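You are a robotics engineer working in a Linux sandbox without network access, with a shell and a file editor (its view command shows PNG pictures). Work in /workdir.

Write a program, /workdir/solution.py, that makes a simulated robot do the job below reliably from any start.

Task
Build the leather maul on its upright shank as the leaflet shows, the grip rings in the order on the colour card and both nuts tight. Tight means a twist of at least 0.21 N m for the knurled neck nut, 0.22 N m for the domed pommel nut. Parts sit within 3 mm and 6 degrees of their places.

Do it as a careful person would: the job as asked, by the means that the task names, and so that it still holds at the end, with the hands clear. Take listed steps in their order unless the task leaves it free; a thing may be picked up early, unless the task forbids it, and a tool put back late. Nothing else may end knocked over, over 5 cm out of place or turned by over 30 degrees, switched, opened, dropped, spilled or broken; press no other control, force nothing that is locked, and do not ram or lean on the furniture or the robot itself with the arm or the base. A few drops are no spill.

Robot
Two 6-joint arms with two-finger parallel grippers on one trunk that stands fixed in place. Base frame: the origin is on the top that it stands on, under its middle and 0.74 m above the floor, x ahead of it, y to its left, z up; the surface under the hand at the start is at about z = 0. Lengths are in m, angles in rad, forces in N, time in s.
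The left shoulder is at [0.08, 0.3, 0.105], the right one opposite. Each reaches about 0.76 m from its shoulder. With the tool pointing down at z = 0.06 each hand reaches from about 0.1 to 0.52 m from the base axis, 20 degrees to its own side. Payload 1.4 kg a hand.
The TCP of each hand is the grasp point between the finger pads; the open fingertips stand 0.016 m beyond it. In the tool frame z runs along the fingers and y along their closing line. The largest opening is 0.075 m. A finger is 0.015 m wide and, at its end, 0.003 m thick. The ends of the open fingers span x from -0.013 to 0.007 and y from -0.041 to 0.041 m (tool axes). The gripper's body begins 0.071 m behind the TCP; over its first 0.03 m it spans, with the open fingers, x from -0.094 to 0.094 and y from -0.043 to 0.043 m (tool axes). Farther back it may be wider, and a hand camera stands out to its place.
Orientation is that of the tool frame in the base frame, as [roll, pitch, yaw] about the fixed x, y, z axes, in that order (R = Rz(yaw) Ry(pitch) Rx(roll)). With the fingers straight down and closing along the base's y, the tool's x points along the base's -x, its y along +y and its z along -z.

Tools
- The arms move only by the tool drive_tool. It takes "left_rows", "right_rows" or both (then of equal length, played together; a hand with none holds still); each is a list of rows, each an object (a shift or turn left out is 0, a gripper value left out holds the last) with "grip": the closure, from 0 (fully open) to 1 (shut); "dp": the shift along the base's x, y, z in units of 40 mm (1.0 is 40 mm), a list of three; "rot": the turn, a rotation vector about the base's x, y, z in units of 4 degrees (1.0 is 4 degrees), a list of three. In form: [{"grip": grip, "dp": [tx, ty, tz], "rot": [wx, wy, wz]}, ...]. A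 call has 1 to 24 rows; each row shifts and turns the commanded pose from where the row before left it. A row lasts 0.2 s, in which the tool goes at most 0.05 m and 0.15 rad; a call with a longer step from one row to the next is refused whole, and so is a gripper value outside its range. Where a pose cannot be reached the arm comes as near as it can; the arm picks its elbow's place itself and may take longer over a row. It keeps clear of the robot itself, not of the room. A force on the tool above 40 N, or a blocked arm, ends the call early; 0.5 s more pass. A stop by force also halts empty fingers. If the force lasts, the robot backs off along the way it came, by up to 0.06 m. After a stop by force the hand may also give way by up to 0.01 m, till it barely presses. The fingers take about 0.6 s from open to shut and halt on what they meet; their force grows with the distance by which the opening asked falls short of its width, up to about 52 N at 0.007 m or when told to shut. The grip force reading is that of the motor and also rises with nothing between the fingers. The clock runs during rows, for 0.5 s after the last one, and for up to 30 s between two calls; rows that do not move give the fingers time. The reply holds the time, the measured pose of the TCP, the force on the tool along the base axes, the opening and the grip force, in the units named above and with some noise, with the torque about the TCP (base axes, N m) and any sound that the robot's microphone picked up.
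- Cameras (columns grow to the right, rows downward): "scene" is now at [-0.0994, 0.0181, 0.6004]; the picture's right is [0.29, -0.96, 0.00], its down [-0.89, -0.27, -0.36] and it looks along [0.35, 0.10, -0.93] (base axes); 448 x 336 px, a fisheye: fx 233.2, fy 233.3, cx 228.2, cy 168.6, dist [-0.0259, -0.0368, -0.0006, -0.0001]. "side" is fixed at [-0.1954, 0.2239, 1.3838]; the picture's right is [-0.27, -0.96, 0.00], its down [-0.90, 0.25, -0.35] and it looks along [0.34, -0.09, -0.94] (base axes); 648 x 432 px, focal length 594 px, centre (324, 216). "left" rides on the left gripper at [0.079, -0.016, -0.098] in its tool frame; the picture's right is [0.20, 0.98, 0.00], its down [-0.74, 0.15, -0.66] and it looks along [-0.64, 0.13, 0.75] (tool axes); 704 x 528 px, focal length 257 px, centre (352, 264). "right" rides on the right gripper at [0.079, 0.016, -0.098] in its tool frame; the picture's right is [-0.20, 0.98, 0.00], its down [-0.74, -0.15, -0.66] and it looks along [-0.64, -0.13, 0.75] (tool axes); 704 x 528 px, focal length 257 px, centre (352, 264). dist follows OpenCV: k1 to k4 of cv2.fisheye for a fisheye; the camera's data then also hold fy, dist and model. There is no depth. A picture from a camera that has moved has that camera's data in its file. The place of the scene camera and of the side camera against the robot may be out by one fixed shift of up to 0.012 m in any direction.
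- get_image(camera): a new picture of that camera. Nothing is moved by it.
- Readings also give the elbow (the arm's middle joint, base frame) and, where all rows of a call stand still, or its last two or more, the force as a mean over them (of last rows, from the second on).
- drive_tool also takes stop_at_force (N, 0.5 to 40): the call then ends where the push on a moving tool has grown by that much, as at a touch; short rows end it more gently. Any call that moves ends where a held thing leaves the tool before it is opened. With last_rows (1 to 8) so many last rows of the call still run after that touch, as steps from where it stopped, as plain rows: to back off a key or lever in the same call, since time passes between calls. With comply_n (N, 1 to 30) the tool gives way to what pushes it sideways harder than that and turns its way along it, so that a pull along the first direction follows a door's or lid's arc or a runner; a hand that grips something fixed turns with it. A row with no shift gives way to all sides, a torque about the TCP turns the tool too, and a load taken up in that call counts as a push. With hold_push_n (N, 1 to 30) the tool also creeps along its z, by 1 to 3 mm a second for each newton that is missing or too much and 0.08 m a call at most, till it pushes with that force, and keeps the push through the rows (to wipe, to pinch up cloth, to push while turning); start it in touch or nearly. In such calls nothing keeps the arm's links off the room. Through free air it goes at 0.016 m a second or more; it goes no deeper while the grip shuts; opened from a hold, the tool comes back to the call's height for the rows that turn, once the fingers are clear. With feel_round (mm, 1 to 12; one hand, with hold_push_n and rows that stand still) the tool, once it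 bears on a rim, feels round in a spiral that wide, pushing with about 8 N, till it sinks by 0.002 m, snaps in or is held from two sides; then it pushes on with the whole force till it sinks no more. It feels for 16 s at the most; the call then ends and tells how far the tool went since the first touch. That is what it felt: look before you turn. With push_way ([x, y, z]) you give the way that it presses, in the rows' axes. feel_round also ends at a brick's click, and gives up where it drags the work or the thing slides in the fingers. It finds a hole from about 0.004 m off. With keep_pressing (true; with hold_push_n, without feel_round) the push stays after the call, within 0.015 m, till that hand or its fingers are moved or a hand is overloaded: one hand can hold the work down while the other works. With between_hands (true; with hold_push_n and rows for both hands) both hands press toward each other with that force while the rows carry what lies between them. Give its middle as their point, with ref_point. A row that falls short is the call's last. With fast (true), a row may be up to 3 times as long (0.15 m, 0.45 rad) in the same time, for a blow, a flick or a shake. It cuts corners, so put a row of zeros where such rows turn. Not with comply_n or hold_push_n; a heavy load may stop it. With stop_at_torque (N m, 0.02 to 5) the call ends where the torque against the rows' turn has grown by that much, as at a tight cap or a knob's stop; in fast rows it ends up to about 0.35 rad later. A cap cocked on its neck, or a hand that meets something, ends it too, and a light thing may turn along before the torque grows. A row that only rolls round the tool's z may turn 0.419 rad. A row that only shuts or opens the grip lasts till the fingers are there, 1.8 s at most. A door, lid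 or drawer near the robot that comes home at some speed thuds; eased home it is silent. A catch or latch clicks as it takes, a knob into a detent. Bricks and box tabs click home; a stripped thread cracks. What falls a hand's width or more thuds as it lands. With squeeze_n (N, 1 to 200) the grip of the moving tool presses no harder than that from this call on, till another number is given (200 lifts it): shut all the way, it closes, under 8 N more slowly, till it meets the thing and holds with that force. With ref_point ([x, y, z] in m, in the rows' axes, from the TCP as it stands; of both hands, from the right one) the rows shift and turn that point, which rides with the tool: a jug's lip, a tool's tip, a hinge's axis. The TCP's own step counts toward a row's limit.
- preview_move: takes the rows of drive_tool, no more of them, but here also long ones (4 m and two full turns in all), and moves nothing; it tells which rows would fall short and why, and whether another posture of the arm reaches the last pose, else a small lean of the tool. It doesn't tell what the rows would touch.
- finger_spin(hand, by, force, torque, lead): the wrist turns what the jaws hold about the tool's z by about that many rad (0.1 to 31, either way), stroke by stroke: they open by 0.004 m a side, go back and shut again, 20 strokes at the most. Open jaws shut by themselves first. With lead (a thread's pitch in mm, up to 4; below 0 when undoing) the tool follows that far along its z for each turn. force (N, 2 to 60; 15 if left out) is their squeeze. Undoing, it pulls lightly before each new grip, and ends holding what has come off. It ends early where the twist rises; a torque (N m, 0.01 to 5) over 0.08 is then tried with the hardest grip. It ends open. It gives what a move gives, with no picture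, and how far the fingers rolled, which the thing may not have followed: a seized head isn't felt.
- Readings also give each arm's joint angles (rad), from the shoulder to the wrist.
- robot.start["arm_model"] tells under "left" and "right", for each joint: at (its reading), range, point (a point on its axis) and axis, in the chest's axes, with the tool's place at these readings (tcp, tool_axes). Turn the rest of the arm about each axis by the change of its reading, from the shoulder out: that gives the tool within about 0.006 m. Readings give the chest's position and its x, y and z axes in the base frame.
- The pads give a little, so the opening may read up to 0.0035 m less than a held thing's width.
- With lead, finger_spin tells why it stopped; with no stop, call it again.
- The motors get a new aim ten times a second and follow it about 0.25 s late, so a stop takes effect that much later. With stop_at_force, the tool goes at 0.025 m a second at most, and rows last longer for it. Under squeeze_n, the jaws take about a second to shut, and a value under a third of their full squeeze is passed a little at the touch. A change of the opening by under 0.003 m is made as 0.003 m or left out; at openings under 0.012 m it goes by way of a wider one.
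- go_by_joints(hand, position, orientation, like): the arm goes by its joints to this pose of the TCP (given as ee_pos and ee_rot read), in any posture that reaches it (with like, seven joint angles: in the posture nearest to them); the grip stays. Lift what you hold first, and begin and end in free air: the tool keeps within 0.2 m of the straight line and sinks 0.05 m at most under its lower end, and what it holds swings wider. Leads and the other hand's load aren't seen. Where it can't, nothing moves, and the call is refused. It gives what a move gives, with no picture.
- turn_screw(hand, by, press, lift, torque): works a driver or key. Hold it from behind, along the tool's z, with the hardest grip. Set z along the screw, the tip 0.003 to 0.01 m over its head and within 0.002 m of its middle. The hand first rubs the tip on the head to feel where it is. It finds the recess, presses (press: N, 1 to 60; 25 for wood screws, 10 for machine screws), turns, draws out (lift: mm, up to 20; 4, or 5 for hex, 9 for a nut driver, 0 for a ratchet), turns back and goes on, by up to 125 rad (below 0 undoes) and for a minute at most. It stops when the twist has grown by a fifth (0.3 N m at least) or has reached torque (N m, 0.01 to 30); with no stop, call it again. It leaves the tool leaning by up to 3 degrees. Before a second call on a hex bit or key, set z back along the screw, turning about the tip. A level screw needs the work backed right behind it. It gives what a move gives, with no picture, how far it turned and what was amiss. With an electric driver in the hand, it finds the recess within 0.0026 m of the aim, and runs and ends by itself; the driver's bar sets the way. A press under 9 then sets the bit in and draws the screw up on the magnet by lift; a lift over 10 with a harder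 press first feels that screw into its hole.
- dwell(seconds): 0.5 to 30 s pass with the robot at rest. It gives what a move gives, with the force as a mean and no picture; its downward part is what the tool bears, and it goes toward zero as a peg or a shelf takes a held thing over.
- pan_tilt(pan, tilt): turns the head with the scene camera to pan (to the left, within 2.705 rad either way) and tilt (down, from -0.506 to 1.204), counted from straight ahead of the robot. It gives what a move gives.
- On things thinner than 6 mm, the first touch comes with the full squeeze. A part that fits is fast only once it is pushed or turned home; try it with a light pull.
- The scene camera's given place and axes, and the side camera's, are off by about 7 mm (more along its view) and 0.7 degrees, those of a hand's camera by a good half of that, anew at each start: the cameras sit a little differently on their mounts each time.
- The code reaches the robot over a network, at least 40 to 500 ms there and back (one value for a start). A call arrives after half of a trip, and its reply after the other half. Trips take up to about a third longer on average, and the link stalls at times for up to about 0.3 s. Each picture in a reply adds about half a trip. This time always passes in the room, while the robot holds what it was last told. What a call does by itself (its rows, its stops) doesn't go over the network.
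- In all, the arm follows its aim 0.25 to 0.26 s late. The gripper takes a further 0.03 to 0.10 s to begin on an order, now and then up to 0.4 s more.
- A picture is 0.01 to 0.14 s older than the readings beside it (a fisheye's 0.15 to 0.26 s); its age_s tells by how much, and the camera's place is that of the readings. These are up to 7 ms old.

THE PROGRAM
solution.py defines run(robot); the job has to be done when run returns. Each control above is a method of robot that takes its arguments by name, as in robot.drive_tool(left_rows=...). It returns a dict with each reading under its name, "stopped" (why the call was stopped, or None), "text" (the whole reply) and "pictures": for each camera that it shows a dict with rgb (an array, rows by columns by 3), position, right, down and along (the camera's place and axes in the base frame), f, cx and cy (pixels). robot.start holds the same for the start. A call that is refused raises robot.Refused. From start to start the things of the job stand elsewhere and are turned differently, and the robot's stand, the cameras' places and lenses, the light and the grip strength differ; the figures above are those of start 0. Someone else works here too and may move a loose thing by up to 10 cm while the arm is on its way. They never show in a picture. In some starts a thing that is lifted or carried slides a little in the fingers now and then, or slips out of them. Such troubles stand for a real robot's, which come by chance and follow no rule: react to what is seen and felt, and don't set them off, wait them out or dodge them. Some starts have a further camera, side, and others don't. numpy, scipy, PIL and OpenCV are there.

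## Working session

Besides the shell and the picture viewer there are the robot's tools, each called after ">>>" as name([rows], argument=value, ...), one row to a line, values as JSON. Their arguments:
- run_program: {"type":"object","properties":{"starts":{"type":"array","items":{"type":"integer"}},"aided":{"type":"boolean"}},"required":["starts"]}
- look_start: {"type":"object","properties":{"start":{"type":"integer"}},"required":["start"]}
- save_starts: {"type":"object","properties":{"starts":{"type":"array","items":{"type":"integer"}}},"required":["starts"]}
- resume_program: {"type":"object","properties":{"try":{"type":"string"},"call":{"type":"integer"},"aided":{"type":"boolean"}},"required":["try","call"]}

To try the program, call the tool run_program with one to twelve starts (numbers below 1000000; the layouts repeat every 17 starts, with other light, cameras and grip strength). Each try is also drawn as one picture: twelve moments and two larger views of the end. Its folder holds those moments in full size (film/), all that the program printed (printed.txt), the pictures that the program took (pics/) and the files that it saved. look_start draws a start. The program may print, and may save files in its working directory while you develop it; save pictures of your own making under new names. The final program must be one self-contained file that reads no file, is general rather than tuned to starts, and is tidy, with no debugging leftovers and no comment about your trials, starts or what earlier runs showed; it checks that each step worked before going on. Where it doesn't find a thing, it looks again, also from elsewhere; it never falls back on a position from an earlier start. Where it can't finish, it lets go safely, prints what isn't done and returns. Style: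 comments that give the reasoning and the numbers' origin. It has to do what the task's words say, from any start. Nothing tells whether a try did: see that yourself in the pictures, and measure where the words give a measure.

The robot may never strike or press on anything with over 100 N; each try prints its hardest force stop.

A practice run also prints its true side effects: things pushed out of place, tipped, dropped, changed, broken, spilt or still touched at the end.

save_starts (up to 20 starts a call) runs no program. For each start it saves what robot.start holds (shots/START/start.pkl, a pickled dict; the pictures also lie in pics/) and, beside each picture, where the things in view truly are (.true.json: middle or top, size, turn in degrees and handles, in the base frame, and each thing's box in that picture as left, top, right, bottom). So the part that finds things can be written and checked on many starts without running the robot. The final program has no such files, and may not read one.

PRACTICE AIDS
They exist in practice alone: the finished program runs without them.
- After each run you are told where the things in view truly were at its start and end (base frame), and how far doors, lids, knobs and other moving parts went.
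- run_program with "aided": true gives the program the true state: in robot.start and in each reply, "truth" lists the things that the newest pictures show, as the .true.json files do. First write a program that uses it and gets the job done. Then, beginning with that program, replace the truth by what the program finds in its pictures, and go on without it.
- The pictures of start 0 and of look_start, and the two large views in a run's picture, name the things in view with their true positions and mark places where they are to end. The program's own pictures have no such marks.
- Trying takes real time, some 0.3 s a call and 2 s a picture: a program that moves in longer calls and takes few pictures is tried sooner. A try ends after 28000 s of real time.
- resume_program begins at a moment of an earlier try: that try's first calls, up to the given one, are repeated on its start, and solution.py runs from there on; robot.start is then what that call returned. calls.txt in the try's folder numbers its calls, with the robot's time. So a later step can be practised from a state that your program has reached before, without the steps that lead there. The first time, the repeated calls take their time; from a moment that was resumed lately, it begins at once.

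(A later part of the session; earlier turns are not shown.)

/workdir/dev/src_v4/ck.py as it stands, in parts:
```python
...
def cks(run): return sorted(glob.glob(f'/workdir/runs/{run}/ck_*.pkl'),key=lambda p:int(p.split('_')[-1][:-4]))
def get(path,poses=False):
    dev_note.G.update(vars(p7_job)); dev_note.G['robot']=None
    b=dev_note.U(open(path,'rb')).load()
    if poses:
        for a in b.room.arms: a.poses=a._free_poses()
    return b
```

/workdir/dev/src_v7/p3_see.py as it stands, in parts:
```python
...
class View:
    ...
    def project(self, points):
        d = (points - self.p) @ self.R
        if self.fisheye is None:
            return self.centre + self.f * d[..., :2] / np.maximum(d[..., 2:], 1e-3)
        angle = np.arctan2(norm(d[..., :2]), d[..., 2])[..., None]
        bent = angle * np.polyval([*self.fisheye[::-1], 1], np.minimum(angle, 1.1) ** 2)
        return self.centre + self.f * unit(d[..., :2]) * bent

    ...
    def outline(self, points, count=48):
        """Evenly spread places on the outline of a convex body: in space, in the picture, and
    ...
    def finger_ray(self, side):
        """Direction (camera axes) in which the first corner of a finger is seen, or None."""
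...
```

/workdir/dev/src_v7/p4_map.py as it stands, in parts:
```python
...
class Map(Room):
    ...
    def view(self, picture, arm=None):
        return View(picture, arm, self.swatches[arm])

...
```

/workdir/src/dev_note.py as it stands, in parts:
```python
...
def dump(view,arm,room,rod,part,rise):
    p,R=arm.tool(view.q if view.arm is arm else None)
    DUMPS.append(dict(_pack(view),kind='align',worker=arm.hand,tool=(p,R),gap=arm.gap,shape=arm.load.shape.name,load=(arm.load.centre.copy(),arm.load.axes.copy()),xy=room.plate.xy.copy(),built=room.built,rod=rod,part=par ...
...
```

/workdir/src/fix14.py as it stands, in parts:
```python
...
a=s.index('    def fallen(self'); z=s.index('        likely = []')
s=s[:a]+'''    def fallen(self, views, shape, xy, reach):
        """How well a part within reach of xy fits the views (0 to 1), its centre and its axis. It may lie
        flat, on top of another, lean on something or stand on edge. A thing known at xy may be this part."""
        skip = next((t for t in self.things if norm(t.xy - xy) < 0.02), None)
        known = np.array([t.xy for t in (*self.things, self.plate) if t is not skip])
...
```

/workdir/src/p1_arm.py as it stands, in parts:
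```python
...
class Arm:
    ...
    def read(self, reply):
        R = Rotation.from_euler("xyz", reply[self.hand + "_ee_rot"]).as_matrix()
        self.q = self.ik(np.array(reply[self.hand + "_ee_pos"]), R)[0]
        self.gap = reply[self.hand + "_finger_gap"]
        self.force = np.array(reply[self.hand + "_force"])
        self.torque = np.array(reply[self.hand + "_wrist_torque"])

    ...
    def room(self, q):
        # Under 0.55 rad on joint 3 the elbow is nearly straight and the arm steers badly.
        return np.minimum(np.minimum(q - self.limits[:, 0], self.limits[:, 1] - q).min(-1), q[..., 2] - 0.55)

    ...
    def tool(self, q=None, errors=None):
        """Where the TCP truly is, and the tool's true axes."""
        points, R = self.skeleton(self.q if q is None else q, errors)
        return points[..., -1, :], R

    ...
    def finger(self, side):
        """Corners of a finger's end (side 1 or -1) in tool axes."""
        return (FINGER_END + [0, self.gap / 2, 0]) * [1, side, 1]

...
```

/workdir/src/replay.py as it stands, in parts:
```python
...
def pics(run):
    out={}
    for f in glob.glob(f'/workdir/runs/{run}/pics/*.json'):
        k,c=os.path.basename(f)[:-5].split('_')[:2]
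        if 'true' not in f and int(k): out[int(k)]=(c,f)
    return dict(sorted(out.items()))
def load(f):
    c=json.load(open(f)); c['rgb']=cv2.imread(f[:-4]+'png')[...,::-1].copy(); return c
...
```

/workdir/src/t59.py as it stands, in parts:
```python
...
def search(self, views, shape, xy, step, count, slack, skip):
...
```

```bash
cd /workdir/src; cat p6_look.py; cat replay.py ck.py; sed -n 1,145p p3_see.py
```

```text
from p5_move import *  # build


# ---------------------------------------------------------------------------- finding things

# Places on the table that one of the arms can reach, 4 cm apart.
CELLS = at_height(grid(np.arange(-0.08, 0.65, 0.04), np.arange(-0.68, 0.69, 0.04)), 0.005)
SEATED = 0.004        # a part on its seat shows within 2 mm of it, and the next one 8 mm or more off


class Finder(Mover):
    """Moves the cameras about and keeps the map up to date."""

    def picture(self, arm):
        return self.robot.get_image(camera=arm.hand)["pictures"][arm.hand]

    def view(self, arm):
        return self.room.view(self.picture(arm), arm)

    def overview(self, pan=0.0, tilt=1.0):
        self.robot.pan_tilt(pan=pan, tilt=tilt)
        # The fisheye's picture is up to 0.26 s old, so the head has to rest first.
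        self.robot.dwell(seconds=0.5)
        return self.room.view(self.robot.get_image(camera="scene")["pictures"]["scene"])

    def raise_hands(self):
        """Nothing is known of the table yet, so the hands go straight up and then back."""
        for arm in self.room.arms:
            self.grip(arm, FULL_GAP)
            self.slide(arm, at_height(arm.tool()[0], 0.27), aim(0.0, 38 * DEG), step=0.03)
            self.slide(arm, *arm.tool(self.rests(arm)[0]), step=0.03)

    def find_fixtures(self):
        """The shank's plate, the card and the leaflet, roughly, from the head's camera."""
        far = np.arange(0.25, 0.76, 0.012), np.arange(-0.7, 0.71, 0.012), np.arange(-60, 61, 4) * DEG
        near = np.arange(0.12, 0.55, 0.008), np.arange(-0.5, 0.51, 0.008), np.arange(-90, 90, 15) * DEG
        wanted = [(Box, PLATE, plate_template(PLATE, 0.008), grid(*near)),
                  (Sign, CARD_SIZE, sign_template(CARD_SIZE, 0.012), grid(*far)),
                  (Sign, LEAFLET_SIZE, sign_template(LEAFLET_SIZE, 0.012), grid(*far))]
        best, views = [(0, None)] * 3, []
        for pan, tilt in ((0, 1.0), (0.5, 0.9), (-0.5, 0.9), (0, 0.7)):
            views.append(self.overview(pan, tilt))
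            for k, (kind, size, template, poses) in enumerate(wanted):
                pose, score = best_pose(views[-1:], template, poses)
                if score > best[k][0]:
                    best[k] = score, kind(pose[:2], pose[2], size)
            note('fixtures', [(round(s, 2), b.xy, round(b.yaw / DEG)) for s, b in best])  # dev
            if min(score for score, _ in best) > 0.6:
                break
        for name, (score, _) in zip(("shank", "colour card", "leaflet"), best):
            if score < 0.45:
                raise Trouble(f"the {name} was not found")
        self.room.plate, self.room.card, self.room.leaflet = (box for _, box in best)
        self.room.add_overview(views[0])

    def scan(self, arm, points, weights, used):
        """Look from where the most of these weighted points show well, and unlike the `used`
        postures. Returns the picture and how well each point showed, or None."""
        def quality(q):
            framed, rays = arm.frames(q, points)
            steep = -unit(rays)[..., 2]
            # Within 0.3 m a ring is over 27 px wide; at 0.5 m, or under 25 degrees, its bore is lost.
            return framed * np.clip((0.5 - norm(rays)) / 0.2, 0, 1) * np.clip((steep - 0.42) / 0.2, 0, 1)

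        def share(q):
            worth = quality(q) * weights
            counted = worth > 0.02 * worth.max()
            return worth[counted] @ self.room.in_sight(arm, q, points[counted]) / worth.sum()

        postures = arm.poses[:2000]
        merit = quality(postures) @ weights
        for q in used:
            merit[norm(postures - q) < 0.5] = 0
        if not self.go_to_best(arm, postures, merit, share):
            return None
        used.append(arm.q)
        picture = self.picture(arm)
        self.room.add_look(self.room.view(picture, arm))
        note('scan', arm.hand, len(self.room.things))  # dev
        return picture, quality(arm.q) * self.room.in_sight(arm, arm.q, points)

    def survey(self):
        """Calibrate each arm on seven pictures of the parts, then refine the fixtures' places."""
        room, views = self.room, []
        boxes = room.plate, room.card, room.leaflet
        edges = [sign.face(np.array([-0.4, 0, 0.4]) * sign.size[1], 0.005) for sign in boxes[1:]]
        marks = np.vstack([[at_height(t.xy, 0.005) for t in (*room.things, room.plate)], *edges])
        points = np.vstack([marks, CELLS])
        for arm in room.arms:
            weights = np.r_[np.ones(len(marks)), 0.04 * np.exp(-(norm(CELLS[:, :2] - room.plate.xy) / 0.35) ** 2)]
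            used, pictures = [], []
            while len(used) < 7 or room.looks[arm] < 5 and len(used) < 12:
                picture, shown = self.scan(arm, points, weights, used) or (None, None)
                if picture is None:
                    break
                pictures.append(picture)
                weights *= 1 - 0.5 * shown
            if room.looks[arm] < 3:
                raise Trouble(f"the {arm.hand} hand sees too few parts to be calibrated")
            # In the median of the pictures only the fingers stay sharp.
            room.add_fingers(room.view(dict(pictures[0], rgb=np.median([p["rgb"] for p in pictures], 0)), arm))
            views += [(picture, arm) for picture in pictures]
            self.park(arm)
        views = [room.view(picture, arm) for picture, arm in views]
        for box, template in zip(boxes, (plate_template, sign_template, sign_template)):
            pose = np.r_[box.xy, box.yaw]
            for slack, span in ((0.006, 0.036), (0.003, 0.006), (0.0015, 0.002)):
                around = grid(*[np.linspace(-span, span, 13)] * 2, np.linspace(-1, 1, 7) * min(span / box.size[1] * 2, 0.2))
                pose = best_pose(views, template(box.size, slack), pose + around)[0]
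            note('refined', (pose[:2] - box.xy) * 1e3, (pose[2] - box.yaw) / DEG, pose[:2] * 1e3)  # dev
            box.xy, box.yaw = pose[:2], pose[2]
        room.doubt = 0.0
        note('fingers', [len(f) for f in room.fingers.values()])  # dev

    def look_at(self, arm, points, merit, used=(), depth=0.035, allowed=lambda q: True):
        """Take the arm to where all the points are in view, which lie at most `depth` inside
        what is looked at, and away from the `used` postures. `merit` rates lines of sight."""
        framed, rays = arm.frames(arm.poses, points)
        merit = framed.all(1) * merit(rays.mean(1)) * (1 - 0.05 * norm(arm.poses - arm.q))
        for q in used:
            merit[norm(arm.poses - q) < 0.6] = 0
        return self.go_to_best(arm, arm.poses, merit,
                               lambda q: self.room.in_sight(arm, q, points, depth).all() and allowed(q))

    def inspect(self, arm, thing):
        """Whether the part shows at its place from one of two good viewpoints."""
        middle = at_height(thing.xy, thing.shape.middle)
        points = middle + 0.8 * thing.shape.bulk * np.vstack([UP, turn(2, np.arange(4) * np.pi / 2)[:, 0]])

        def merit(ray):
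            return np.exp(-((norm(ray) - 0.2) / 0.1) ** 2) * np.clip(-unit(ray)[:, 2] - 0.5, 0, 0.3)

        used = []
        while len(used) < 2 and thing in self.room.things and self.look_at(arm, points, merit, used, 2 * thing.shape.bulk):
            used.append(arm.q)
            if thing in self.room.add_look(self.view(arm)):
                return True
        return False

    def read_card(self):
        room = self.room
        corners = room.card.face(np.array([-0.04, 0.06, -0.04, 0.06]), np.array([0.02, 0.02, 0.13, 0.13]))
        facing = unit(np.cross(corners[2] - corners[0], corners[1] - corners[0]))

        def merit(ray):
            return unit(ray) @ facing * 0.2 / np.maximum(norm(ray), 0.2)

        for arm in sorted(room.arms, key=lambda arm: norm(arm.foot[:2] - room.card.xy)):
            used = []
            while len(used) < 3 and self.look_at(arm, corners, merit, used):
                used.append(arm.q)
                if room.read_card(self.view(arm)):
                    return
            self.park(arm)
        raise Trouble("the colour card could not be read")

    def find(self, index, near=None):
        """Each part is told from the others with more certainty when all are known. So the table
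        is searched while any from `index` on is missing: first `near` where one was lost, then
        wherever the head's camera shows something new. If that ends without it, the result is
        the place of anything unknown that has shown."""
        room = self.room
        unseen, bares = np.ones(len(CELLS)), []
        used = {arm: [] for arm in room.arms}
        for look in range(24):
            if not room.missing(index):
                note('assigned', room.costs.round(0))  # dev
                return None
            note('assign', room.costs.round(0))  # dev
            if look % 8 == (0 if near is None else 2):
                for arm in room.arms:
                    self.park(arm)
                for pan in (0, 0.6, -0.6)[:1 + 2 * (look > 2)]:
                    room.add_overview(self.overview(pan, 1.1))
            hints = [t for t in room.things if not t.sightings]
            weights = np.exp(-(norm(CELLS[:, :2] - room.plate.xy) / 0.4) ** 2)
            if near is not None:
                weights += 10 * np.exp(-(norm(CELLS[:, :2] - near) / 0.12) ** 2)
            points = np.vstack([CELLS, *(at_height(t.xy, 0.005) for t in hints)])
            weights = np.r_[weights * unseen, np.full(len(hints), 30)]
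            focus = weights @ points / weights.sum()
            # The nearer arm takes two looks out of three.
            arm = sorted(room.arms, key=lambda arm: norm(arm.foot - focus))[look % 3 == 2]
            self.park(room.other(arm))
            picture, shown = self.scan(arm, points, weights, used[arm]) or (None, np.zeros(len(points)))
            bares += [room.bare(room.view(picture, arm))] if picture else []
            unseen *= 1 - 0.85 * shown[:len(CELLS)]
            ruled_out = [t for t, well in zip(hints, shown[len(CELLS):]) if well > 0.5 and not t.sightings]
            room.things = [t for t in room.things if t not in ruled_out]
        room.things = [t for t in room.things if t.sightings]
        return room.stray(bares, room.missing(index)[0]) if bares and room.missing(index) else None

    def surround(self, xy):
        """Up to five views of the table round xy, from different sides."""
        weights, views = np.exp(-(norm(CELLS[:, :2] - xy) / 0.08) ** 2), []
        for arm in sorted(self.room.arms, key=lambda arm: -norm(arm.foot[:2] - xy)):
            self.park(self.room.other(arm))
            used = []
            for _ in range(5 - len(views) if arm.foot[1] * xy[1] > 0 else 2 * (abs(xy[1]) < 0.15)):
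                seen = self.scan(arm, CELLS, weights, used)
                if seen:
                    views.append(self.room.view(seen[0], arm))
                    weights = weights * (1 - 0.5 * seen[1])
        return views

    def rise(self, index, arm):
        """How far over its seat a part shows on the shank; None if the stack ends below it. It is
        enough if `arm`, which has just left the part, sees it seated; else more views are added."""
        room, shape = self.room, ORDER[index]
        centre = at_height(room.plate.xy, SEATS[index] + shape.middle)
        rises = np.arange(-0.016, np.clip(TIP - SEATS[index], 0.03, 0.09), 0.0005)
        points = centre + np.array([[0, 0, -0.01], [0, 0, 0.03]])

        def merit(ray):
            slope = np.arcsin(-unit(ray)[:, 2])
            return np.exp(-((norm(ray) - 0.17) / 0.1) ** 2 - ((slope - 0.3) / 0.4) ** 2)

        scores, used, rise = [], {each: [] for each in room.arms}, -1
        for k, viewer in enumerate([arm] + 2 * sorted(room.arms, key=lambda each: norm(each.foot - centre))):
            if viewer and (k == 0 or self.look_at(viewer, points, merit, used[viewer], 0.05)):
                used[viewer].append(viewer.q)
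                view = self.view(viewer)
                scores.append(view.stack_ends(shape, centre, rises))
                score = np.mean(scores, 0)
                # The plain head shows with a score of 0.3 to 0.6, the other parts with 0.5 to 0.9,
                # and the background of the bare rod with up to 0.4 in a single view.
                rise = rises[score.argmax()] if score.max() > (0.23 if arm and shape is HEAD else 0.33) else -1
                note('   rise', rise * 1e3, score.max(), 'this view', rises[scores[-1].argmax()] * 1e3, scores[-1].max())  # dev
                dump_seat(view, room, index, rise)  # dev
                if abs(rise) < SEATED and (arm or len(scores) > 2):
                    break
        return rise if rise > -SEATED else None
import sys,json,glob,os,pickle,cv2
from p7_job import *
import dev_note
def pics(run):
    out={}
    for f in glob.glob(f'/workdir/runs/{run}/pics/*.json'):
        k,c=os.path.basename(f)[:-5].split('_')[:2]
        if 'true' not in f and int(k): out[int(k)]=(c,f)
    return dict(sorted(out.items()))
def load(f):
    c=json.load(open(f)); c['rgb']=cv2.imread(f[:-4]+'png')[...,::-1].copy(); return c
class Fake:
    def __init__(s,start): s.start=start
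def rebuild(run,last):
    """map from the survey pictures (numbers up to last)"""
    start=pickle.load(open(f'/workdir/shots/{run.split("start")[1]}/start.pkl','rb'))
    b=Builder(Fake(start)); P=pics(run); room=b.room
    it=iter([f for k,(c,f) in P.items() if c=='scene'])
    b.overview=lambda pan=0,tilt=1: room.view(load(next(it)))
    b.find_fixtures()
    seq={a:iter([f for k,(c,f) in P.items() if c==a.hand and k<=last]) for a in room.arms}
    def scan(arm,points,weights,used):
        f=next(seq[arm],None)
        if not f: return None
        p=load(f); v=room.view(p,arm); used.append(v.q); room.add_look(v); return p,np.zeros(len(points))
    b.scan=scan; b.park=lambda a:True
    b.survey()
    for k,(c,f) in P.items():
        if k>last and c in('left','right') and room.read_card(room.view(load(f),room.arms[c=='right'])): break
    del b.scan,b.park,b.overview
    room.things=[t for t in room.things if t.sightings]; room.assign(0); room.adjust()
    return b
def views(b,run,a,z):
    if not hasattr(b.room,'swatches'):
        b.room.swatches={c:[] for c in (None,*b.room.arms)}
        for k,(c,f) in pics(run).items():
            if k<70 and c in('left','right'): b.room.view(load(f),b.room.arms[c=='right'])
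    return {k:b.room.view(load(f),b.room.arms[c=='right']) for k,(c,f) in pics(run).items() if a<=k<=z and c in('left','right')}
def save(b,path):
    dev_note.G.update(vars(sys.modules['p7_job'])); b.robot=None
    for a in b.room.arms: a.poses=None
    with open(path,'wb') as f: dev_note.P(f).dump(b)
import sys,glob,pickle
import p7_job,dev_note
from p7_job import *
def cks(run): return sorted(glob.glob(f'/workdir/runs/{run}/ck_*.pkl'),key=lambda p:int(p.split('_')[-1][:-4]))
def get(path,poses=False):
    dev_note.G.update(vars(p7_job)); dev_note.G['robot']=None
    b=dev_note.U(open(path,'rb')).load()
    if poses:
        for a in b.room.arms: a.poses=a._free_poses()
    return b
from p2_room import *  # build


# ---------------------------------------------------------------------------- pictures

def contrast(a, b):
    """Difference of two tones. Brightness counts half, since shadows and glare change it too."""
    d = a - b
    return norm(d - 0.5 * d.mean(-1, keepdims=True))


def chroma(tone):
    return tone - tone.mean(-1, keepdims=True)


def sample(image, uv):
    """The image's values at an array of places. OpenCV wants them as a block of short rows."""
    count = uv.size // 2
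    block = np.zeros((count // 1024 + 1, 1024, 2), np.float32)
    block.reshape(-1, 2)[:count] = uv.reshape(-1, 2)
    values = cv2.remap(image, block, None, cv2.INTER_LINEAR, borderMode=cv2.BORDER_REPLICATE)
    return values.reshape(-1, *image.shape[2:])[:count].reshape(uv.shape[:-1] + image.shape[2:])


class View:
    """A picture and the place it was taken from.

    Tones are logarithms of the pixel values, so their differences do not depend on the
    light's strength or the camera's colour cast. `table` tells how much each pixel has the
    table's colour. The cameras differ in that colour as much as green does from grey, so the
    first guess comes from `swatches`, which this camera's first pictures of the table fill.
    """

    def __init__(self, picture, arm, swatches):
        self.tone = np.log(cv2.GaussianBlur(picture["rgb"].astype(np.float32), (0, 0), 0.7) + 8)
        self.size = np.array(self.tone.shape[1::-1])
        self.f = np.array([picture["f"], picture.get("fy", picture["f"])])
        self.centre = np.array([picture["cx"], picture["cy"]]) - 0.5
        self.fisheye = picture.get("dist")
        self.p, self.R = picture_pose(picture)
        self.arm = arm
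        if arm:
            R = self.R @ arm.eye_axes.T
            self.q = arm.ik(self.p - R @ arm.eye, R)[0]
            self.p, self.R = arm.camera(self.q)
        self._find_table(swatches)

    def _find_table(self, swatches):
        colours = chroma(self.tone)
        if len(swatches) < 3000:
            ahead = at_height(grid(np.linspace(0.1, 0.45, 35), np.linspace(-0.4, 0.4, 80)), 0)
            framed = self.arm.frames(self.q, ahead)[0] if self.arm else abs(ahead[:, 1]) < 0.25
            swatches.extend(sample(colours, self.project(ahead[framed])))
        some = colours[::4, ::4].reshape(-1, 3)
        colour = np.median(swatches or some, 0)
        for width in (0.10, 0.07, 0.05):
            near = norm(some - colour) < width
            colour = np.median(some[near], 0) if near.sum() > 50 else colour
        # Glare pales the table to about half of its colour; deep shade strengthens it a little.
        share = np.clip(colours @ colour / (colour @ colour + 1e-6), 0.55, 1.3)
        self.table = np.exp(-0.5 * (norm(colours - share[..., None] * colour) / 0.045) ** 2).astype(np.float32)
        self.table_colour = colour
        # Paper has no more colour than warm light gives it, and is not much darker than the table even in shade.
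        level = self.tone.mean(-1)
        level -= np.average(level, weights=self.table ** 4 + 1e-9)
        self.paper = (1 - self.table) * np.exp(-(norm(colours) / 0.32) ** 4) * np.clip(2 + 4 * level, 0, 1)
        self.paper = self.paper.astype(np.float32)

    def project(self, points):
        d = (points - self.p) @ self.R
        if self.fisheye is None:
            return self.centre + self.f * d[..., :2] / np.maximum(d[..., 2:], 1e-3)
        angle = np.arctan2(norm(d[..., :2]), d[..., 2])[..., None]
        bent = angle * np.polyval([*self.fisheye[::-1], 1], np.minimum(angle, 1.1) ** 2)
        return self.centre + self.f * unit(d[..., :2]) * bent

    def shows(self, uv, border=2):
        inside = ((uv > border) & (uv < self.size - 1 - border)).all(-1)
        # A fisheye's picture is black beyond 0.92 focal lengths from its middle.
        return inside if self.fisheye is None else inside & (norm((uv - self.centre) / self.f) < 0.92)

    def outline(self, points, count=48):
        """Evenly spread places on the outline of a convex body: in space, in the picture, and
        the outward normals in the picture."""
        uv = self.project(points)
        hull = cv2.convexHull(uv.astype(np.float32), returnPoints=False)[:, 0]
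        hull = np.r_[hull, hull[0]]
        way = np.r_[0, np.cumsum(norm(np.diff(uv[hull], axis=0)))]
        stations = (np.arange(count) + 0.5) / count * way[-1]
        rim = np.stack([np.interp(stations, way, column) for column in points[hull].T], 1)
        uv = self.project(rim)
        normals = unit(np.roll(uv, -1, 0) - np.roll(uv, 1, 0))[:, ::-1] * [1, -1]
        return rim, uv, normals * np.sign(((uv - uv.mean(0)) * normals).sum())

    def edges(self, uv, normals, reach):
        """Offset (px) and strength of the best edge within reach along each normal. Edges with
        table on their outer side come first, which passes over a part's inner rim."""
        steps = np.arange(-reach - 1.5, reach + 1.6, 0.25)
        places = uv[:, None] + steps[:, None] * normals[:, None]
        profile = sample(self.tone, places)
        strength, steps = contrast(profile[:, 8:], profile[:, :-8]), steps[4:-4]
        outside = sample(self.table, places[:, 4:-4] + 3 * normals[:, None])
        peaks = strength >= np.maximum(np.roll(strength, 1, 1), np.roll(strength, -1, 1))
        merit = np.sqrt(strength) * peaks * (0.3 + outside) * (1 - 0.3 * (steps / reach) ** 2)
        best = np.argmax(merit[:, 2:-2], 1) + 2
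        before, peak, after = (strength[np.arange(len(uv)), best + k] for k in (-2, 0, 2))
        between = 0.25 * (before - after) / np.minimum(before - 2 * peak + after, -1e-6)
        return steps[best] + between.clip(-0.5, 0.5), peak

    def fit(self, shape, centre, reach=0.005):
        """Move an upright part until its outline lies on edges. Returns its centre and the share
        of the outline that found an edge."""
        centre = np.array(centre)
        for narrowing in (1, 0.5, 0.3):
            pixels = max(self.f[0] / max((centre - self.p) @ self.R[:, 2], 0.05) * reach * narrowing, 1.5)
            rim, uv, normals = self.outline(shape.points + centre)
            offsets, strength = self.edges(uv, normals, pixels)
            slopes = ((self.project(rim + 1e-4 * np.eye(3)[:, None]) - uv) * normals).sum(-1).T / 1e-4
            weight = trust = np.minimum(strength / 0.12, 1) * self.shows(uv)
            for _ in range(5):
                move = np.linalg.solve((slopes.T * weight) @ slopes + 100 * np.eye(3), (slopes.T * weight) @ offsets)
                miss = offsets - slopes @ move
                weight = trust / (1 + (miss / (0.4 * pixels)) ** 2) ** 2
            centre += move
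        return centre, np.mean(trust * np.exp(-0.5 * (miss / 0.6) ** 2))

    def bore(self, top):
        """Middle and radius of the dark bore near `top` in a part's top face; the radius is 0
        if no round dark spot is there."""
        spots = at_height(grid(*[np.linspace(-0.014, 0.014, 41)] * 2), 0)
        r = norm(spots)
        face = sample(self.tone, self.project(top + spots)).mean(-1).reshape(41, 41)
        dip = cv2.GaussianBlur(face, (0, 0), 7) - cv2.GaussianBlur(face, (0, 0), 3.5)
        top = top + spots[np.argmax(np.where(r < 0.007, dip.ravel(), -1))]
        for _ in range(3):
            light = np.exp(sample(self.tone, self.project(top + spots))).mean(-1)
            dark = (1 - light / np.median(light[(r > 0.0095) & (r < 0.013)]))[r < 0.009]
            depth = max(np.percentile(dark, 97), 0.01)
            share = np.clip((dark / depth - 0.3) / 0.4, 1e-6, 1)
            top = top + share @ spots[r < 0.009] / share.sum()
        radius = 0.009 * np.sqrt(share.mean())
        # Of all spots of one area, a disc lies closest round its middle.
        scatter = np.sqrt(2 * share @ r[r < 0.009] ** 2 / share.sum()) / radius
        return top, radius * (depth > 0.35 and scatter < 1.07 and 0.003 < radius < 0.0075)
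```

```bash
cd /workdir/src; export OMP_NUM_THREADS=1; cat > t63.py <<'E'
# median pictures of the survey, for finger tests
from ck import *
from replay import pics, load
import os,sys,re
out={}
for run in sorted(os.listdir('../runs')):
    if not run.startswith(('051','055')) or not cks(run): continue
    b=get(cks(run)[0]); room=b.room
    notes=open(f'../runs/{run}/notes.txt').read().splitlines()
    P=pics(run)
    end=int(re.search(r'#(\d+)\] fingers',"\n".join(notes)).group(1))
    for arm in room.arms:
        n=sum(1 for l in notes if f'scan {arm.hand}' in l and int(re.search(r'#(\d+)',l).group(1))<=end)
        fs=[f for k,(c,f) in P.items() if c==arm.hand][:n]
        ps=[load(f) for f in fs]
        out[run,arm.hand]=dict(ps[0],rgb=np.median([p['rgb'] for p in ps],0).astype(np.uint8),stack=np.array([p['rgb'][230:420,150:560] for p in ps]),n=n)
pickle.dump(out,open('/tmp/medians.pkl','wb'))
print(len(out))
E
python3 t63.py; cat > t64.py <<'E'
from ck import *
import cv2
M=pickle.load(open('/tmp/medians.pkl','rb'))
tiles=[]
for (run,hand),p in M.items():
    b=get(cks(run)[0]); room=b.room; arm=room.arms[hand=='right']; keep=arm.errors.copy(); arm.errors=np.r_[keep[:14],np.zeros(6)]; arm.gap=0.075
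    v=room.view(p,arm); P,R=arm.tool(v.q)
    s=f'{run[4:]} {hand}'
    im=cv2.resize(p['rgb'],None,fx=2,fy=2,interpolation=cv2.INTER_CUBIC)
    for side in (1,-1):
        corners=P+arm.finger(side)@R.T; tip=v.project(corners[0]); ray=v.finger_ray(side)
        if ray is None: s+=' none'; continue
        uv=ray[:2]/ray[2]*v.f+v.centre
        s+=f' shift {np.round(uv-tip,1)}'
        for x in v.outline(corners,80)[1]+uv-tip: cv2.circle(im,tuple(np.int32((x+.5)*2)),1,(255,0,0),-1)
    print(s)
    if run[-3:] in('231','233','238','221','228','232') and hand=='right': tiles.append(im[440:840,300:1100])
cv2.imwrite('/workdir/view/a.png',np.vstack([np.hstack(tiles[i:i+2]) for i in(0,2,4)])[...,::-1]); print('ok')
E
python3 t64.py | cut -c1-150
```

```text
48
start219 left shift [-4.8  0.8] shift [2.7 1.6]
start219 right shift [ 6.7 -2.8] shift [ 1.2 -2.7]
start220 left shift [2.9 2.8] shift [2.3 4.2]
start220 right shift [-6.9 -2.6] shift [-8.1 -2.1]
start221 left shift [ 5.2 -2.2] shift [ 7.2 -0.4]
start221 right none shift [1. 2.]
start222 left shift [4.4 3.9] shift [1.  3.5]
start222 right shift [-0.1 -3.1] shift [-0.1 -2. ]
start223 left shift [-5.3  4.5] shift [-5.3  4. ]
start223 right shift [-2.5  1.3] shift [ 5.7 -0.5]
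start224 left shift [0.6 2.2] shift [2.  3.7]
start224 right shift [ 3.7 -9.3] shift [-10.   -6.7]
start225 left shift [2.9 1.1] shift [5.9 2.3]
start225 right shift [-2.1 -0.5] shift [ 3.4 -1.5]
start226 left shift [ 3.5 -4.7] shift [-3.3 -5.6]
start226 right shift [ 6.2 -5.3] shift [ 5.2 -4.2]
start227 left shift [-7.9 -3.2] shift [-2.5 -3.3]
start227 right shift [ 0.8 10.6] shift [-5.  10.1]
start228 left shift [-4.3 -1. ] shift [ 1.7 -0.1]
start228 right none shift [-3.2  4.6]
start229 left shift [ 5.8 -2.7] shift [ 0.2 -3.8]
start229 right shift [2.2 0.5] shift [4.2 0.4]
start230 left shift [7.4 6.5] shift [0.4 7.2]
start230 right shift [ 0.1 -1.4] shift [ 0.4 -2. ]
start231 left shift [12.5 -2.8] shift [ 4.5 -3.2]
start231 right shift [-5.7 -0.4] shift [ 2.  -1.4]
start232 left shift [-3.3 14. ] shift [-6.  12.8]
start232 right shift [10.9 -6.1] shift [-2.3 -2.9]
start233 left shift [-4.9 -3.5] shift [-9.8 -6.6]
start233 right shift [-12.2  11. ] shift [-11.7   8.2]
start234 left shift [ 1.2 -2.8] shift [-7.6 -6.2]
start234 right shift [-1.  11.9] shift [4.8 9.5]
start235 left shift [-1.3  0.1] shift [-0.8 -0.3]
start235 right shift [-3.4 -1. ] shift [-3.8 -2.3]
start236 left shift [7.9 3.3] shift [9.6 4.3]
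start236 right shift [ 1.9 -8.5] shift [11.6 -9.6]
start237 left shift [-3.8 -8.2] shift [-0.4 -9.5]
start237 right shift [ 3.5 -8.3] shift [ 1.5 -7.5]
start238 left shift [4.  2.8] shift [2.7 3.3]
start238 right none shift [3.3 4.9]
start239 left shift [ 4.2 -5.7] shift [ 0.  -7.7]
start239 right shift [4.6 3. ] shift [4.5 2.9]
start240 left shift [-8.7  1.4] shift [-13.5  -0.3]
start240 right shift [-4.9  2.9] shift [-0.3  0.2]
start241 left shift [ 6.5 -3.1] shift [ 4.1 -3.1]
start241 right shift [2.2 8.8] shift [2.7 7. ]
start242 left shift [-4.3  8.2] shift [-1.  10.7]
start242 right shift [  5.  -13.1] shift [-12.3  -9.8]
ok
```

View /workdir/view/a.png

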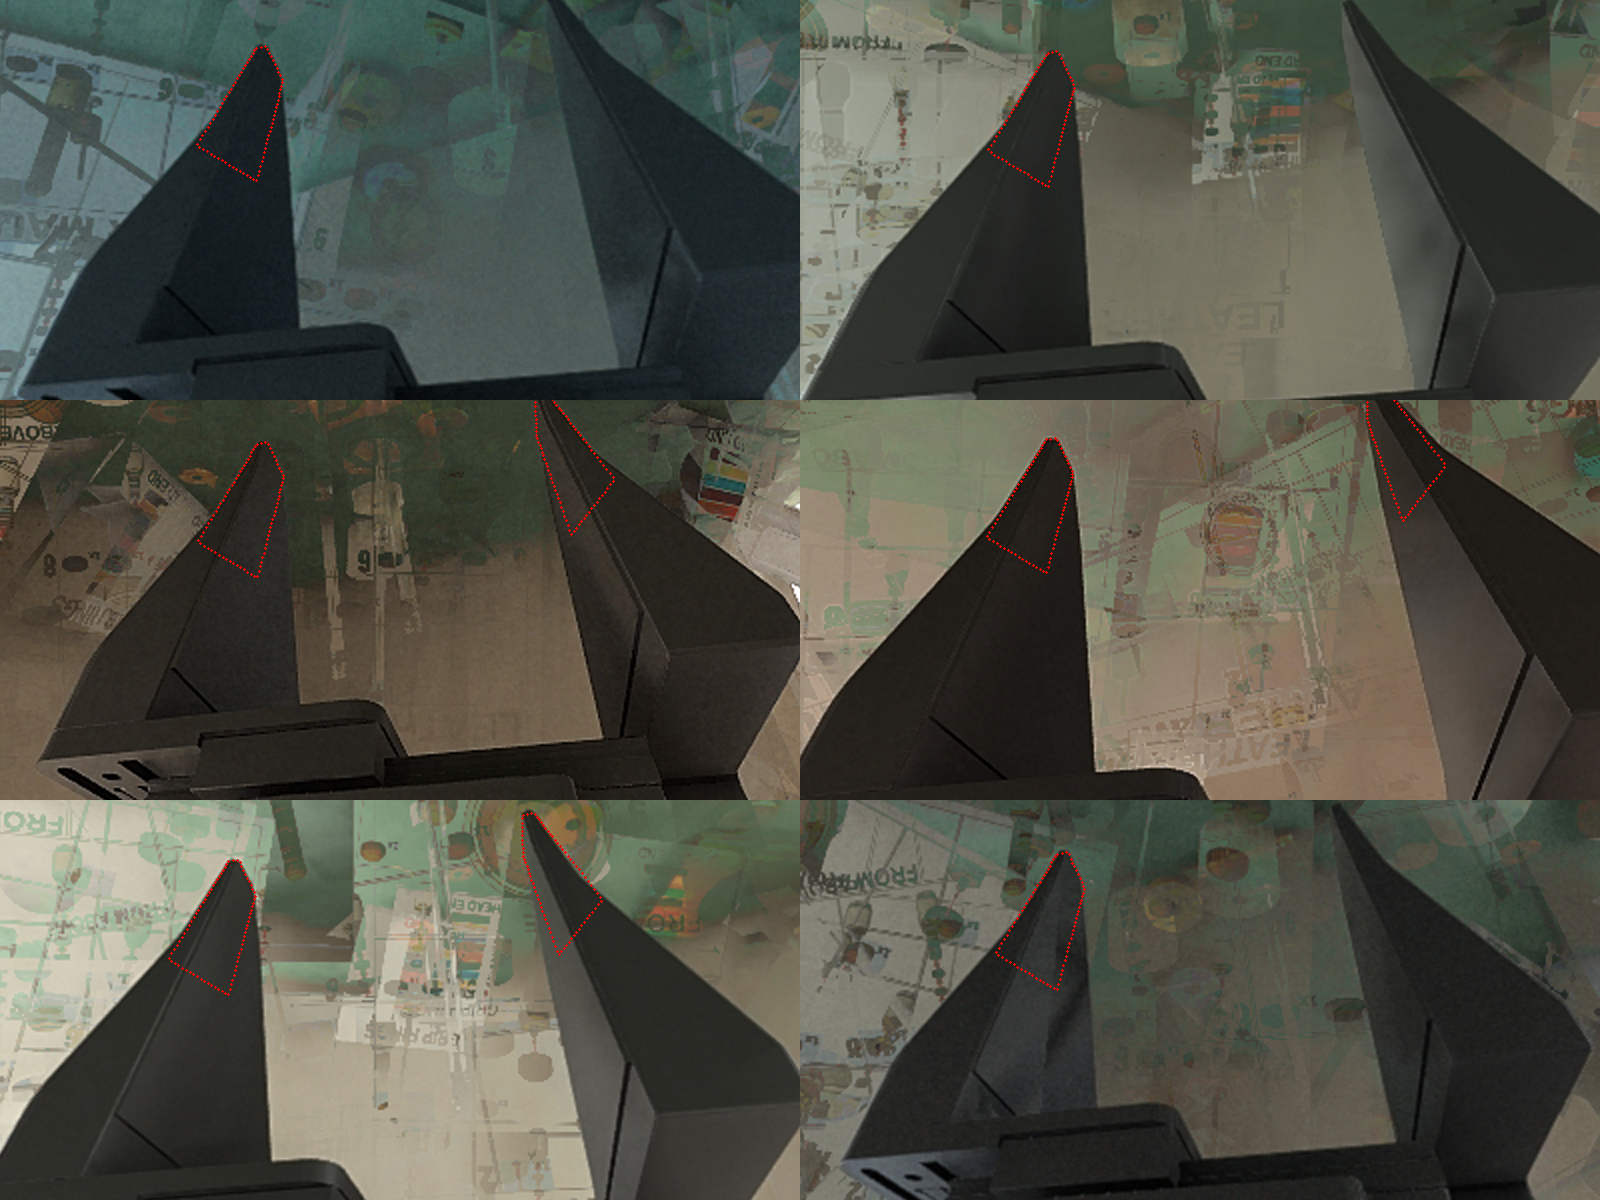

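```bash
cd /workdir/src; export OMP_NUM_THREADS=1; cat > t65.py <<'E'
from ck import *
import cv2
M=pickle.load(open('/tmp/medians.pkl','rb'))
tiles=[]
for (run,hand),p in M.items():
    b=get(cks(run)[0]); room=b.room; arm=room.arms[hand=='right']; keep=arm.errors.copy(); arm.errors=np.r_[keep[:14],np.zeros(6)]; arm.gap=0.075
    v=room.view(p,arm); P,R=arm.tool(v.q)
    s=f'{run[4:]} {hand}'
    im=cv2.resize(p['rgb'],None,fx=4,fy=4,interpolation=cv2.INTER_CUBIC)
    for side,(c,ray) in zip((1,-1),room.fingers[arm]):
        uv=ray[:2]/ray[2]*v.f+v.centre
        r2=v.finger_ray(side)
        s+=f' uv {np.round(uv,1)} now-then {None if r2 is None else np.round(r2[:2]/r2[2]*v.f+v.centre-uv,1)} c {c*1e3}'
        cv2.circle(im,tuple(np.int32((uv+.5)*4)),3,(255,0,0),-1)
    print(s)
    if run[-3:] in('231','233','238') and hand=='right': tiles.append(im[800:1200,1000:1900])
cv2.imwrite('/workdir/view/a.png',np.vstack(tiles)[...,::-1]); print('ok')
E
python3 t65.py | cut -c1-170
```

```text
start219 left uv [416.6 241.7] now-then [0.  0.5] c [ 5.2 38.1 16. ] uv [282.8 218. ] now-then [0.1 0.3] c [  5.2 -38.1  16. ]
start219 right uv [429.5 215.4] now-then [-0.1 -0.3] c [ 5.2 38.1 16. ] uv [282.3 239.5] now-then [-0.2  0.1] c [  5.2 -38.1  16. ]
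start220 left uv [424.5 244.4] now-then [ 0.1 -0.1] c [ 5.2 38.  16. ] uv [282.6 220.7] now-then [-0.1  0.3] c [  5.2 -38.   16. ]
start220 right uv [415.9 214.5] now-then [0.1 0.3] c [ 5.2 38.  16. ] uv [273.1 240.2] now-then [ 0.1 -0.5] c [  5.2 -38.   16. ]
start221 left uv [426.5 238.7] now-then [ 0.2 -0.2] c [ 5.2  38.05 16.  ] uv [287.3 214.9] now-then [0.  0.4] c [  5.2  -38.05  16.  ]
start221 right
start222 left uv [427.  244.2] now-then [ 0.  -0.2] c [ 5.2 38.  16. ] uv [282.1 219.2] now-then [-0.  0.] c [  5.2 -38.   16. ]
start222 right uv [423.  214.1] now-then [-0.  0.] c [ 5.2 38.  16. ] uv [281.4 239.8] now-then [-0. -0.] c [  5.2 -38.   16. ]
start223 left uv [416.6 245.7] now-then [0.1 0.2] c [ 5.2  37.95 16.  ] uv [275.4 220.9] now-then [-0.  -0.2] c [  5.2  -37.95  16.  ]
start223 right uv [420.7 216.9] now-then [0.1 0.6] c [ 5.2  37.95 16.  ] uv [286.7 240.1] now-then [-0.2  0.4] c [  5.2  -37.95  16.  ]
start224 left uv [422.  243.4] now-then [ 0.2 -0. ] c [ 5.2 38.  16. ] uv [282.5 219.9] now-then [0.  0.3] c [  5.2 -38.   16. ]
start224 right uv [425.6 208.4] now-then [ 0.2 -0.8] c [ 5.2 38.  16. ] uv [270.5 235.6] now-then [-0.1 -0.6] c [  5.2 -38.   16. ]
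start225 left uv [423.9 242.3] now-then [-0.  0.] c [ 5.2 38.  16. ] uv [285.5 218.1] now-then [-0.1  0.7] c [  5.2 -38.   16. ]
start225 right uv [421.2 214.5] now-then [-0.   0.1] c [ 5.2 38.  16. ] uv [284.2 238.3] now-then [-0.   0.2] c [  5.2 -38.   16. ]
start226 left uv [425.4 236.7] now-then [ 0.1 -0.2] c [ 5.2  37.95 16.  ] uv [277.3 211. ] now-then [-0.1 -0.4] c [  5.2  -37.95  16.  ]
start226 right uv [428.4 212.1] now-then [ 0.1 -0.1] c [ 5.2  37.95 16.  ] uv [286.  237.5] now-then [-0.1  0.1] c [  5.2  -37.95  16.  ]
start227 left uv [413.1 237.1] now-then [0.1 0.5] c [ 5.2  37.95 16.  ] uv [277.2 212.9] now-then [-0.1  0.1] c [  5.2  -37.95  16.  ]
start227 right uv [422.3 227.8] now-then [-0.2  0. ] c [ 5.2  37.95 16.  ] uv [274.6 252.4] now-then [ 0.1 -0.2] c [  5.2  -37.95  16.  ]
start228 left uv [417.1 239.3] now-then [0.2 0.5] c [ 5.2 38.  16. ] uv [281.7 215.8] now-then [-0.   0.3] c [  5.2 -38.   16. ]
start228 right
start229 left uv [428.2 238.7] now-then [-0.1 -0.2] c [ 5.2 38.  16. ] uv [281.5 212.5] now-then [-0.  0.] c [  5.2 -38.   16. ]
start229 right uv [424.9 216.4] now-then [-0.1 -0.1] c [ 5.2 38.  16. ] uv [284.8 240.7] now-then [-0.1  0.2] c [  5.2 -38.   16. ]
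start230 left uv [429.2 247.2] now-then [ 0.1 -0.2] c [ 5.2 38.  16. ] uv [281.1 223.2] now-then [-0.  -0.1] c [  5.2 -38.   16. ]
start230 right uv [421.7 216.4] now-then [0.  0.1] c [ 5.2 38.  16. ] uv [280.5 240.7] now-then [-0.  -0.2] c [  5.2 -38.   16. ]
start231 left uv [434.5 237.9] now-then [ 0.2 -0.6] c [ 5.2  38.05 16.  ] uv [285.2 212.2] now-then [-0.2 -0.1] c [  5.2  -38.05  16.  ]
start231 right uv [429.3 231.6] now-then [-12.1 -14.5] c [ 5.2  38.05 16.  ] uv [283.3 240.5] now-then [-0.   0.3] c [  5.2  -38.05  16.  ]
start232 left uv [419.  253.9] now-then [0.1 0.6] c [ 5.2 38.  16. ] uv [274.8 228.8] now-then [ 0.1 -0.1] c [  5.2 -38.   16. ]
start232 right uv [432.7 211.7] now-then [ 0.1 -1.1] c [ 5.2 38.  16. ] uv [278.  238.9] now-then [-0.2 -0.3] c [  5.2 -38.   16. ]
start233 left uv [415.6 237.8] now-then [0.3 0.1] c [ 5.2  37.95 16.  ] uv [270.  211.2] now-then [-0.  -0.8] c [  5.2  -37.95  16.  ]
start233 right uv [419.6 238.4] now-then [ -9. -11.] c [ 5.2  37.95 16.  ] uv [268.7 249.8] now-then [ 0.2 -0.4] c [  5.2  -37.95  16.  ]
start234 left uv [422.3 237.8] now-then [ 0.1 -0.1] c [ 5.2 38.  16. ] uv [272.3 210.5] now-then [ 0.  -0.8] c [  5.2 -38.   16. ]
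start234 right uv [422.7 227.8] now-then [-0.1  0.3] c [ 5.2 38.  16. ] uv [286.1 250. ] now-then [0.1 0.4] c [  5.2 -38.   16. ]
start235 left uv [419.7 241. ] now-then [0.1 0. ] c [ 5.2 38.  16. ] uv [278.8 216. ] now-then [0.  0.1] c [  5.2 -38.   16. ]
start235 right uv [420.6 215.3] now-then [-0.   0.1] c [ 5.2 38.  16. ] uv [278.4 239.2] now-then [-0.1 -0.1] c [  5.2 -38.   16. ]
start236 left uv [430.  244.2] now-then [-0.2 -0.1] c [ 5.2 38.  16. ] uv [290.2 219.9] now-then [-0.1  0.5] c [  5.2 -38.   16. ]
start236 right uv [424.6 212.1] now-then [-0.   0.1] c [ 5.2 38.  16. ] uv [292.1 234.8] now-then [-0.2  0.8] c [  5.2 -38.   16. ]
start237 left uv [418.2 232.7] now-then [-0.1  0.3] c [ 5.2 38.  16. ] uv [279.9 206.9] now-then [-0.   0.1] c [  5.2 -38.   16. ]
start237 right uv [426.5 209.6] now-then [ 0.  -0.3] c [ 5.2 38.  16. ] uv [283.3 234.6] now-then [-0.1 -0.1] c [  5.2 -38.   16. ]
start238 left uv [424.7 244. ] now-then [-0.1 -0.3] c [ 5.2 38.  16. ] uv [282.1 218.8] now-then [-0.1  0.5] c [  5.2 -38.   16. ]
start238 right uv [429.3 241.5] now-then None c [ 5.2 38.  16. ] uv [283.6 245.2] now-then [-0.1  0.5] c [  5.2 -38.   16. ]
start239 left uv [425.  235.3] now-then [ 0.2 -0.1] c [ 5.2 38.  16. ] uv [279.8 208.9] now-then [-0.2 -0.4] c [  5.2 -38.   16. ]
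start239 right uv [427.5 218.7] now-then [-0.2 -0.1] c [ 5.2 38.  16. ] uv [285.2 243.1] now-then [-0.1  0.2] c [  5.2 -38.   16. ]
start240 left uv [412.6 242. ] now-then [0.2 0.4] c [ 5.2  37.95 16.  ] uv [266.8 216.5] now-then [ 0.1 -0.6] c [  5.2  -37.95  16.  ]
start240 right uv [419.  218.4] now-then [-0.1  0.3] c [ 5.2  37.95 16.  ] uv [281.  240.9] now-then [-0.1  0.1] c [  5.2  -37.95  16.  ]
start241 left uv [428.2 237.8] now-then [ 0.1 -0.2] c [ 5.2 38.  16. ] uv [284.6 212.8] now-then [-0.1  0.1] c [  5.2 -38.   16. ]
start241 right uv [427.1 224.2] now-then [-0.1  0.1] c [ 5.2 38.  16. ] uv [285.3 247.2] now-then [-0.1  0.2] c [  5.2 -38.   16. ]
start242 left uv [417.2 248. ] now-then [0.  0.3] c [ 5.2 38.  16. ] uv [278.9 226. ] now-then [0.  0.3] c [  5.2 -38.   16. ]
start242 right uv [428.7 204.3] now-then [ 0.3 -1. ] c [ 5.2 38.  16. ] uv [270.3 232.4] now-then [-0.3 -0.8] c [  5.2 -38.   16. ]
ok
```

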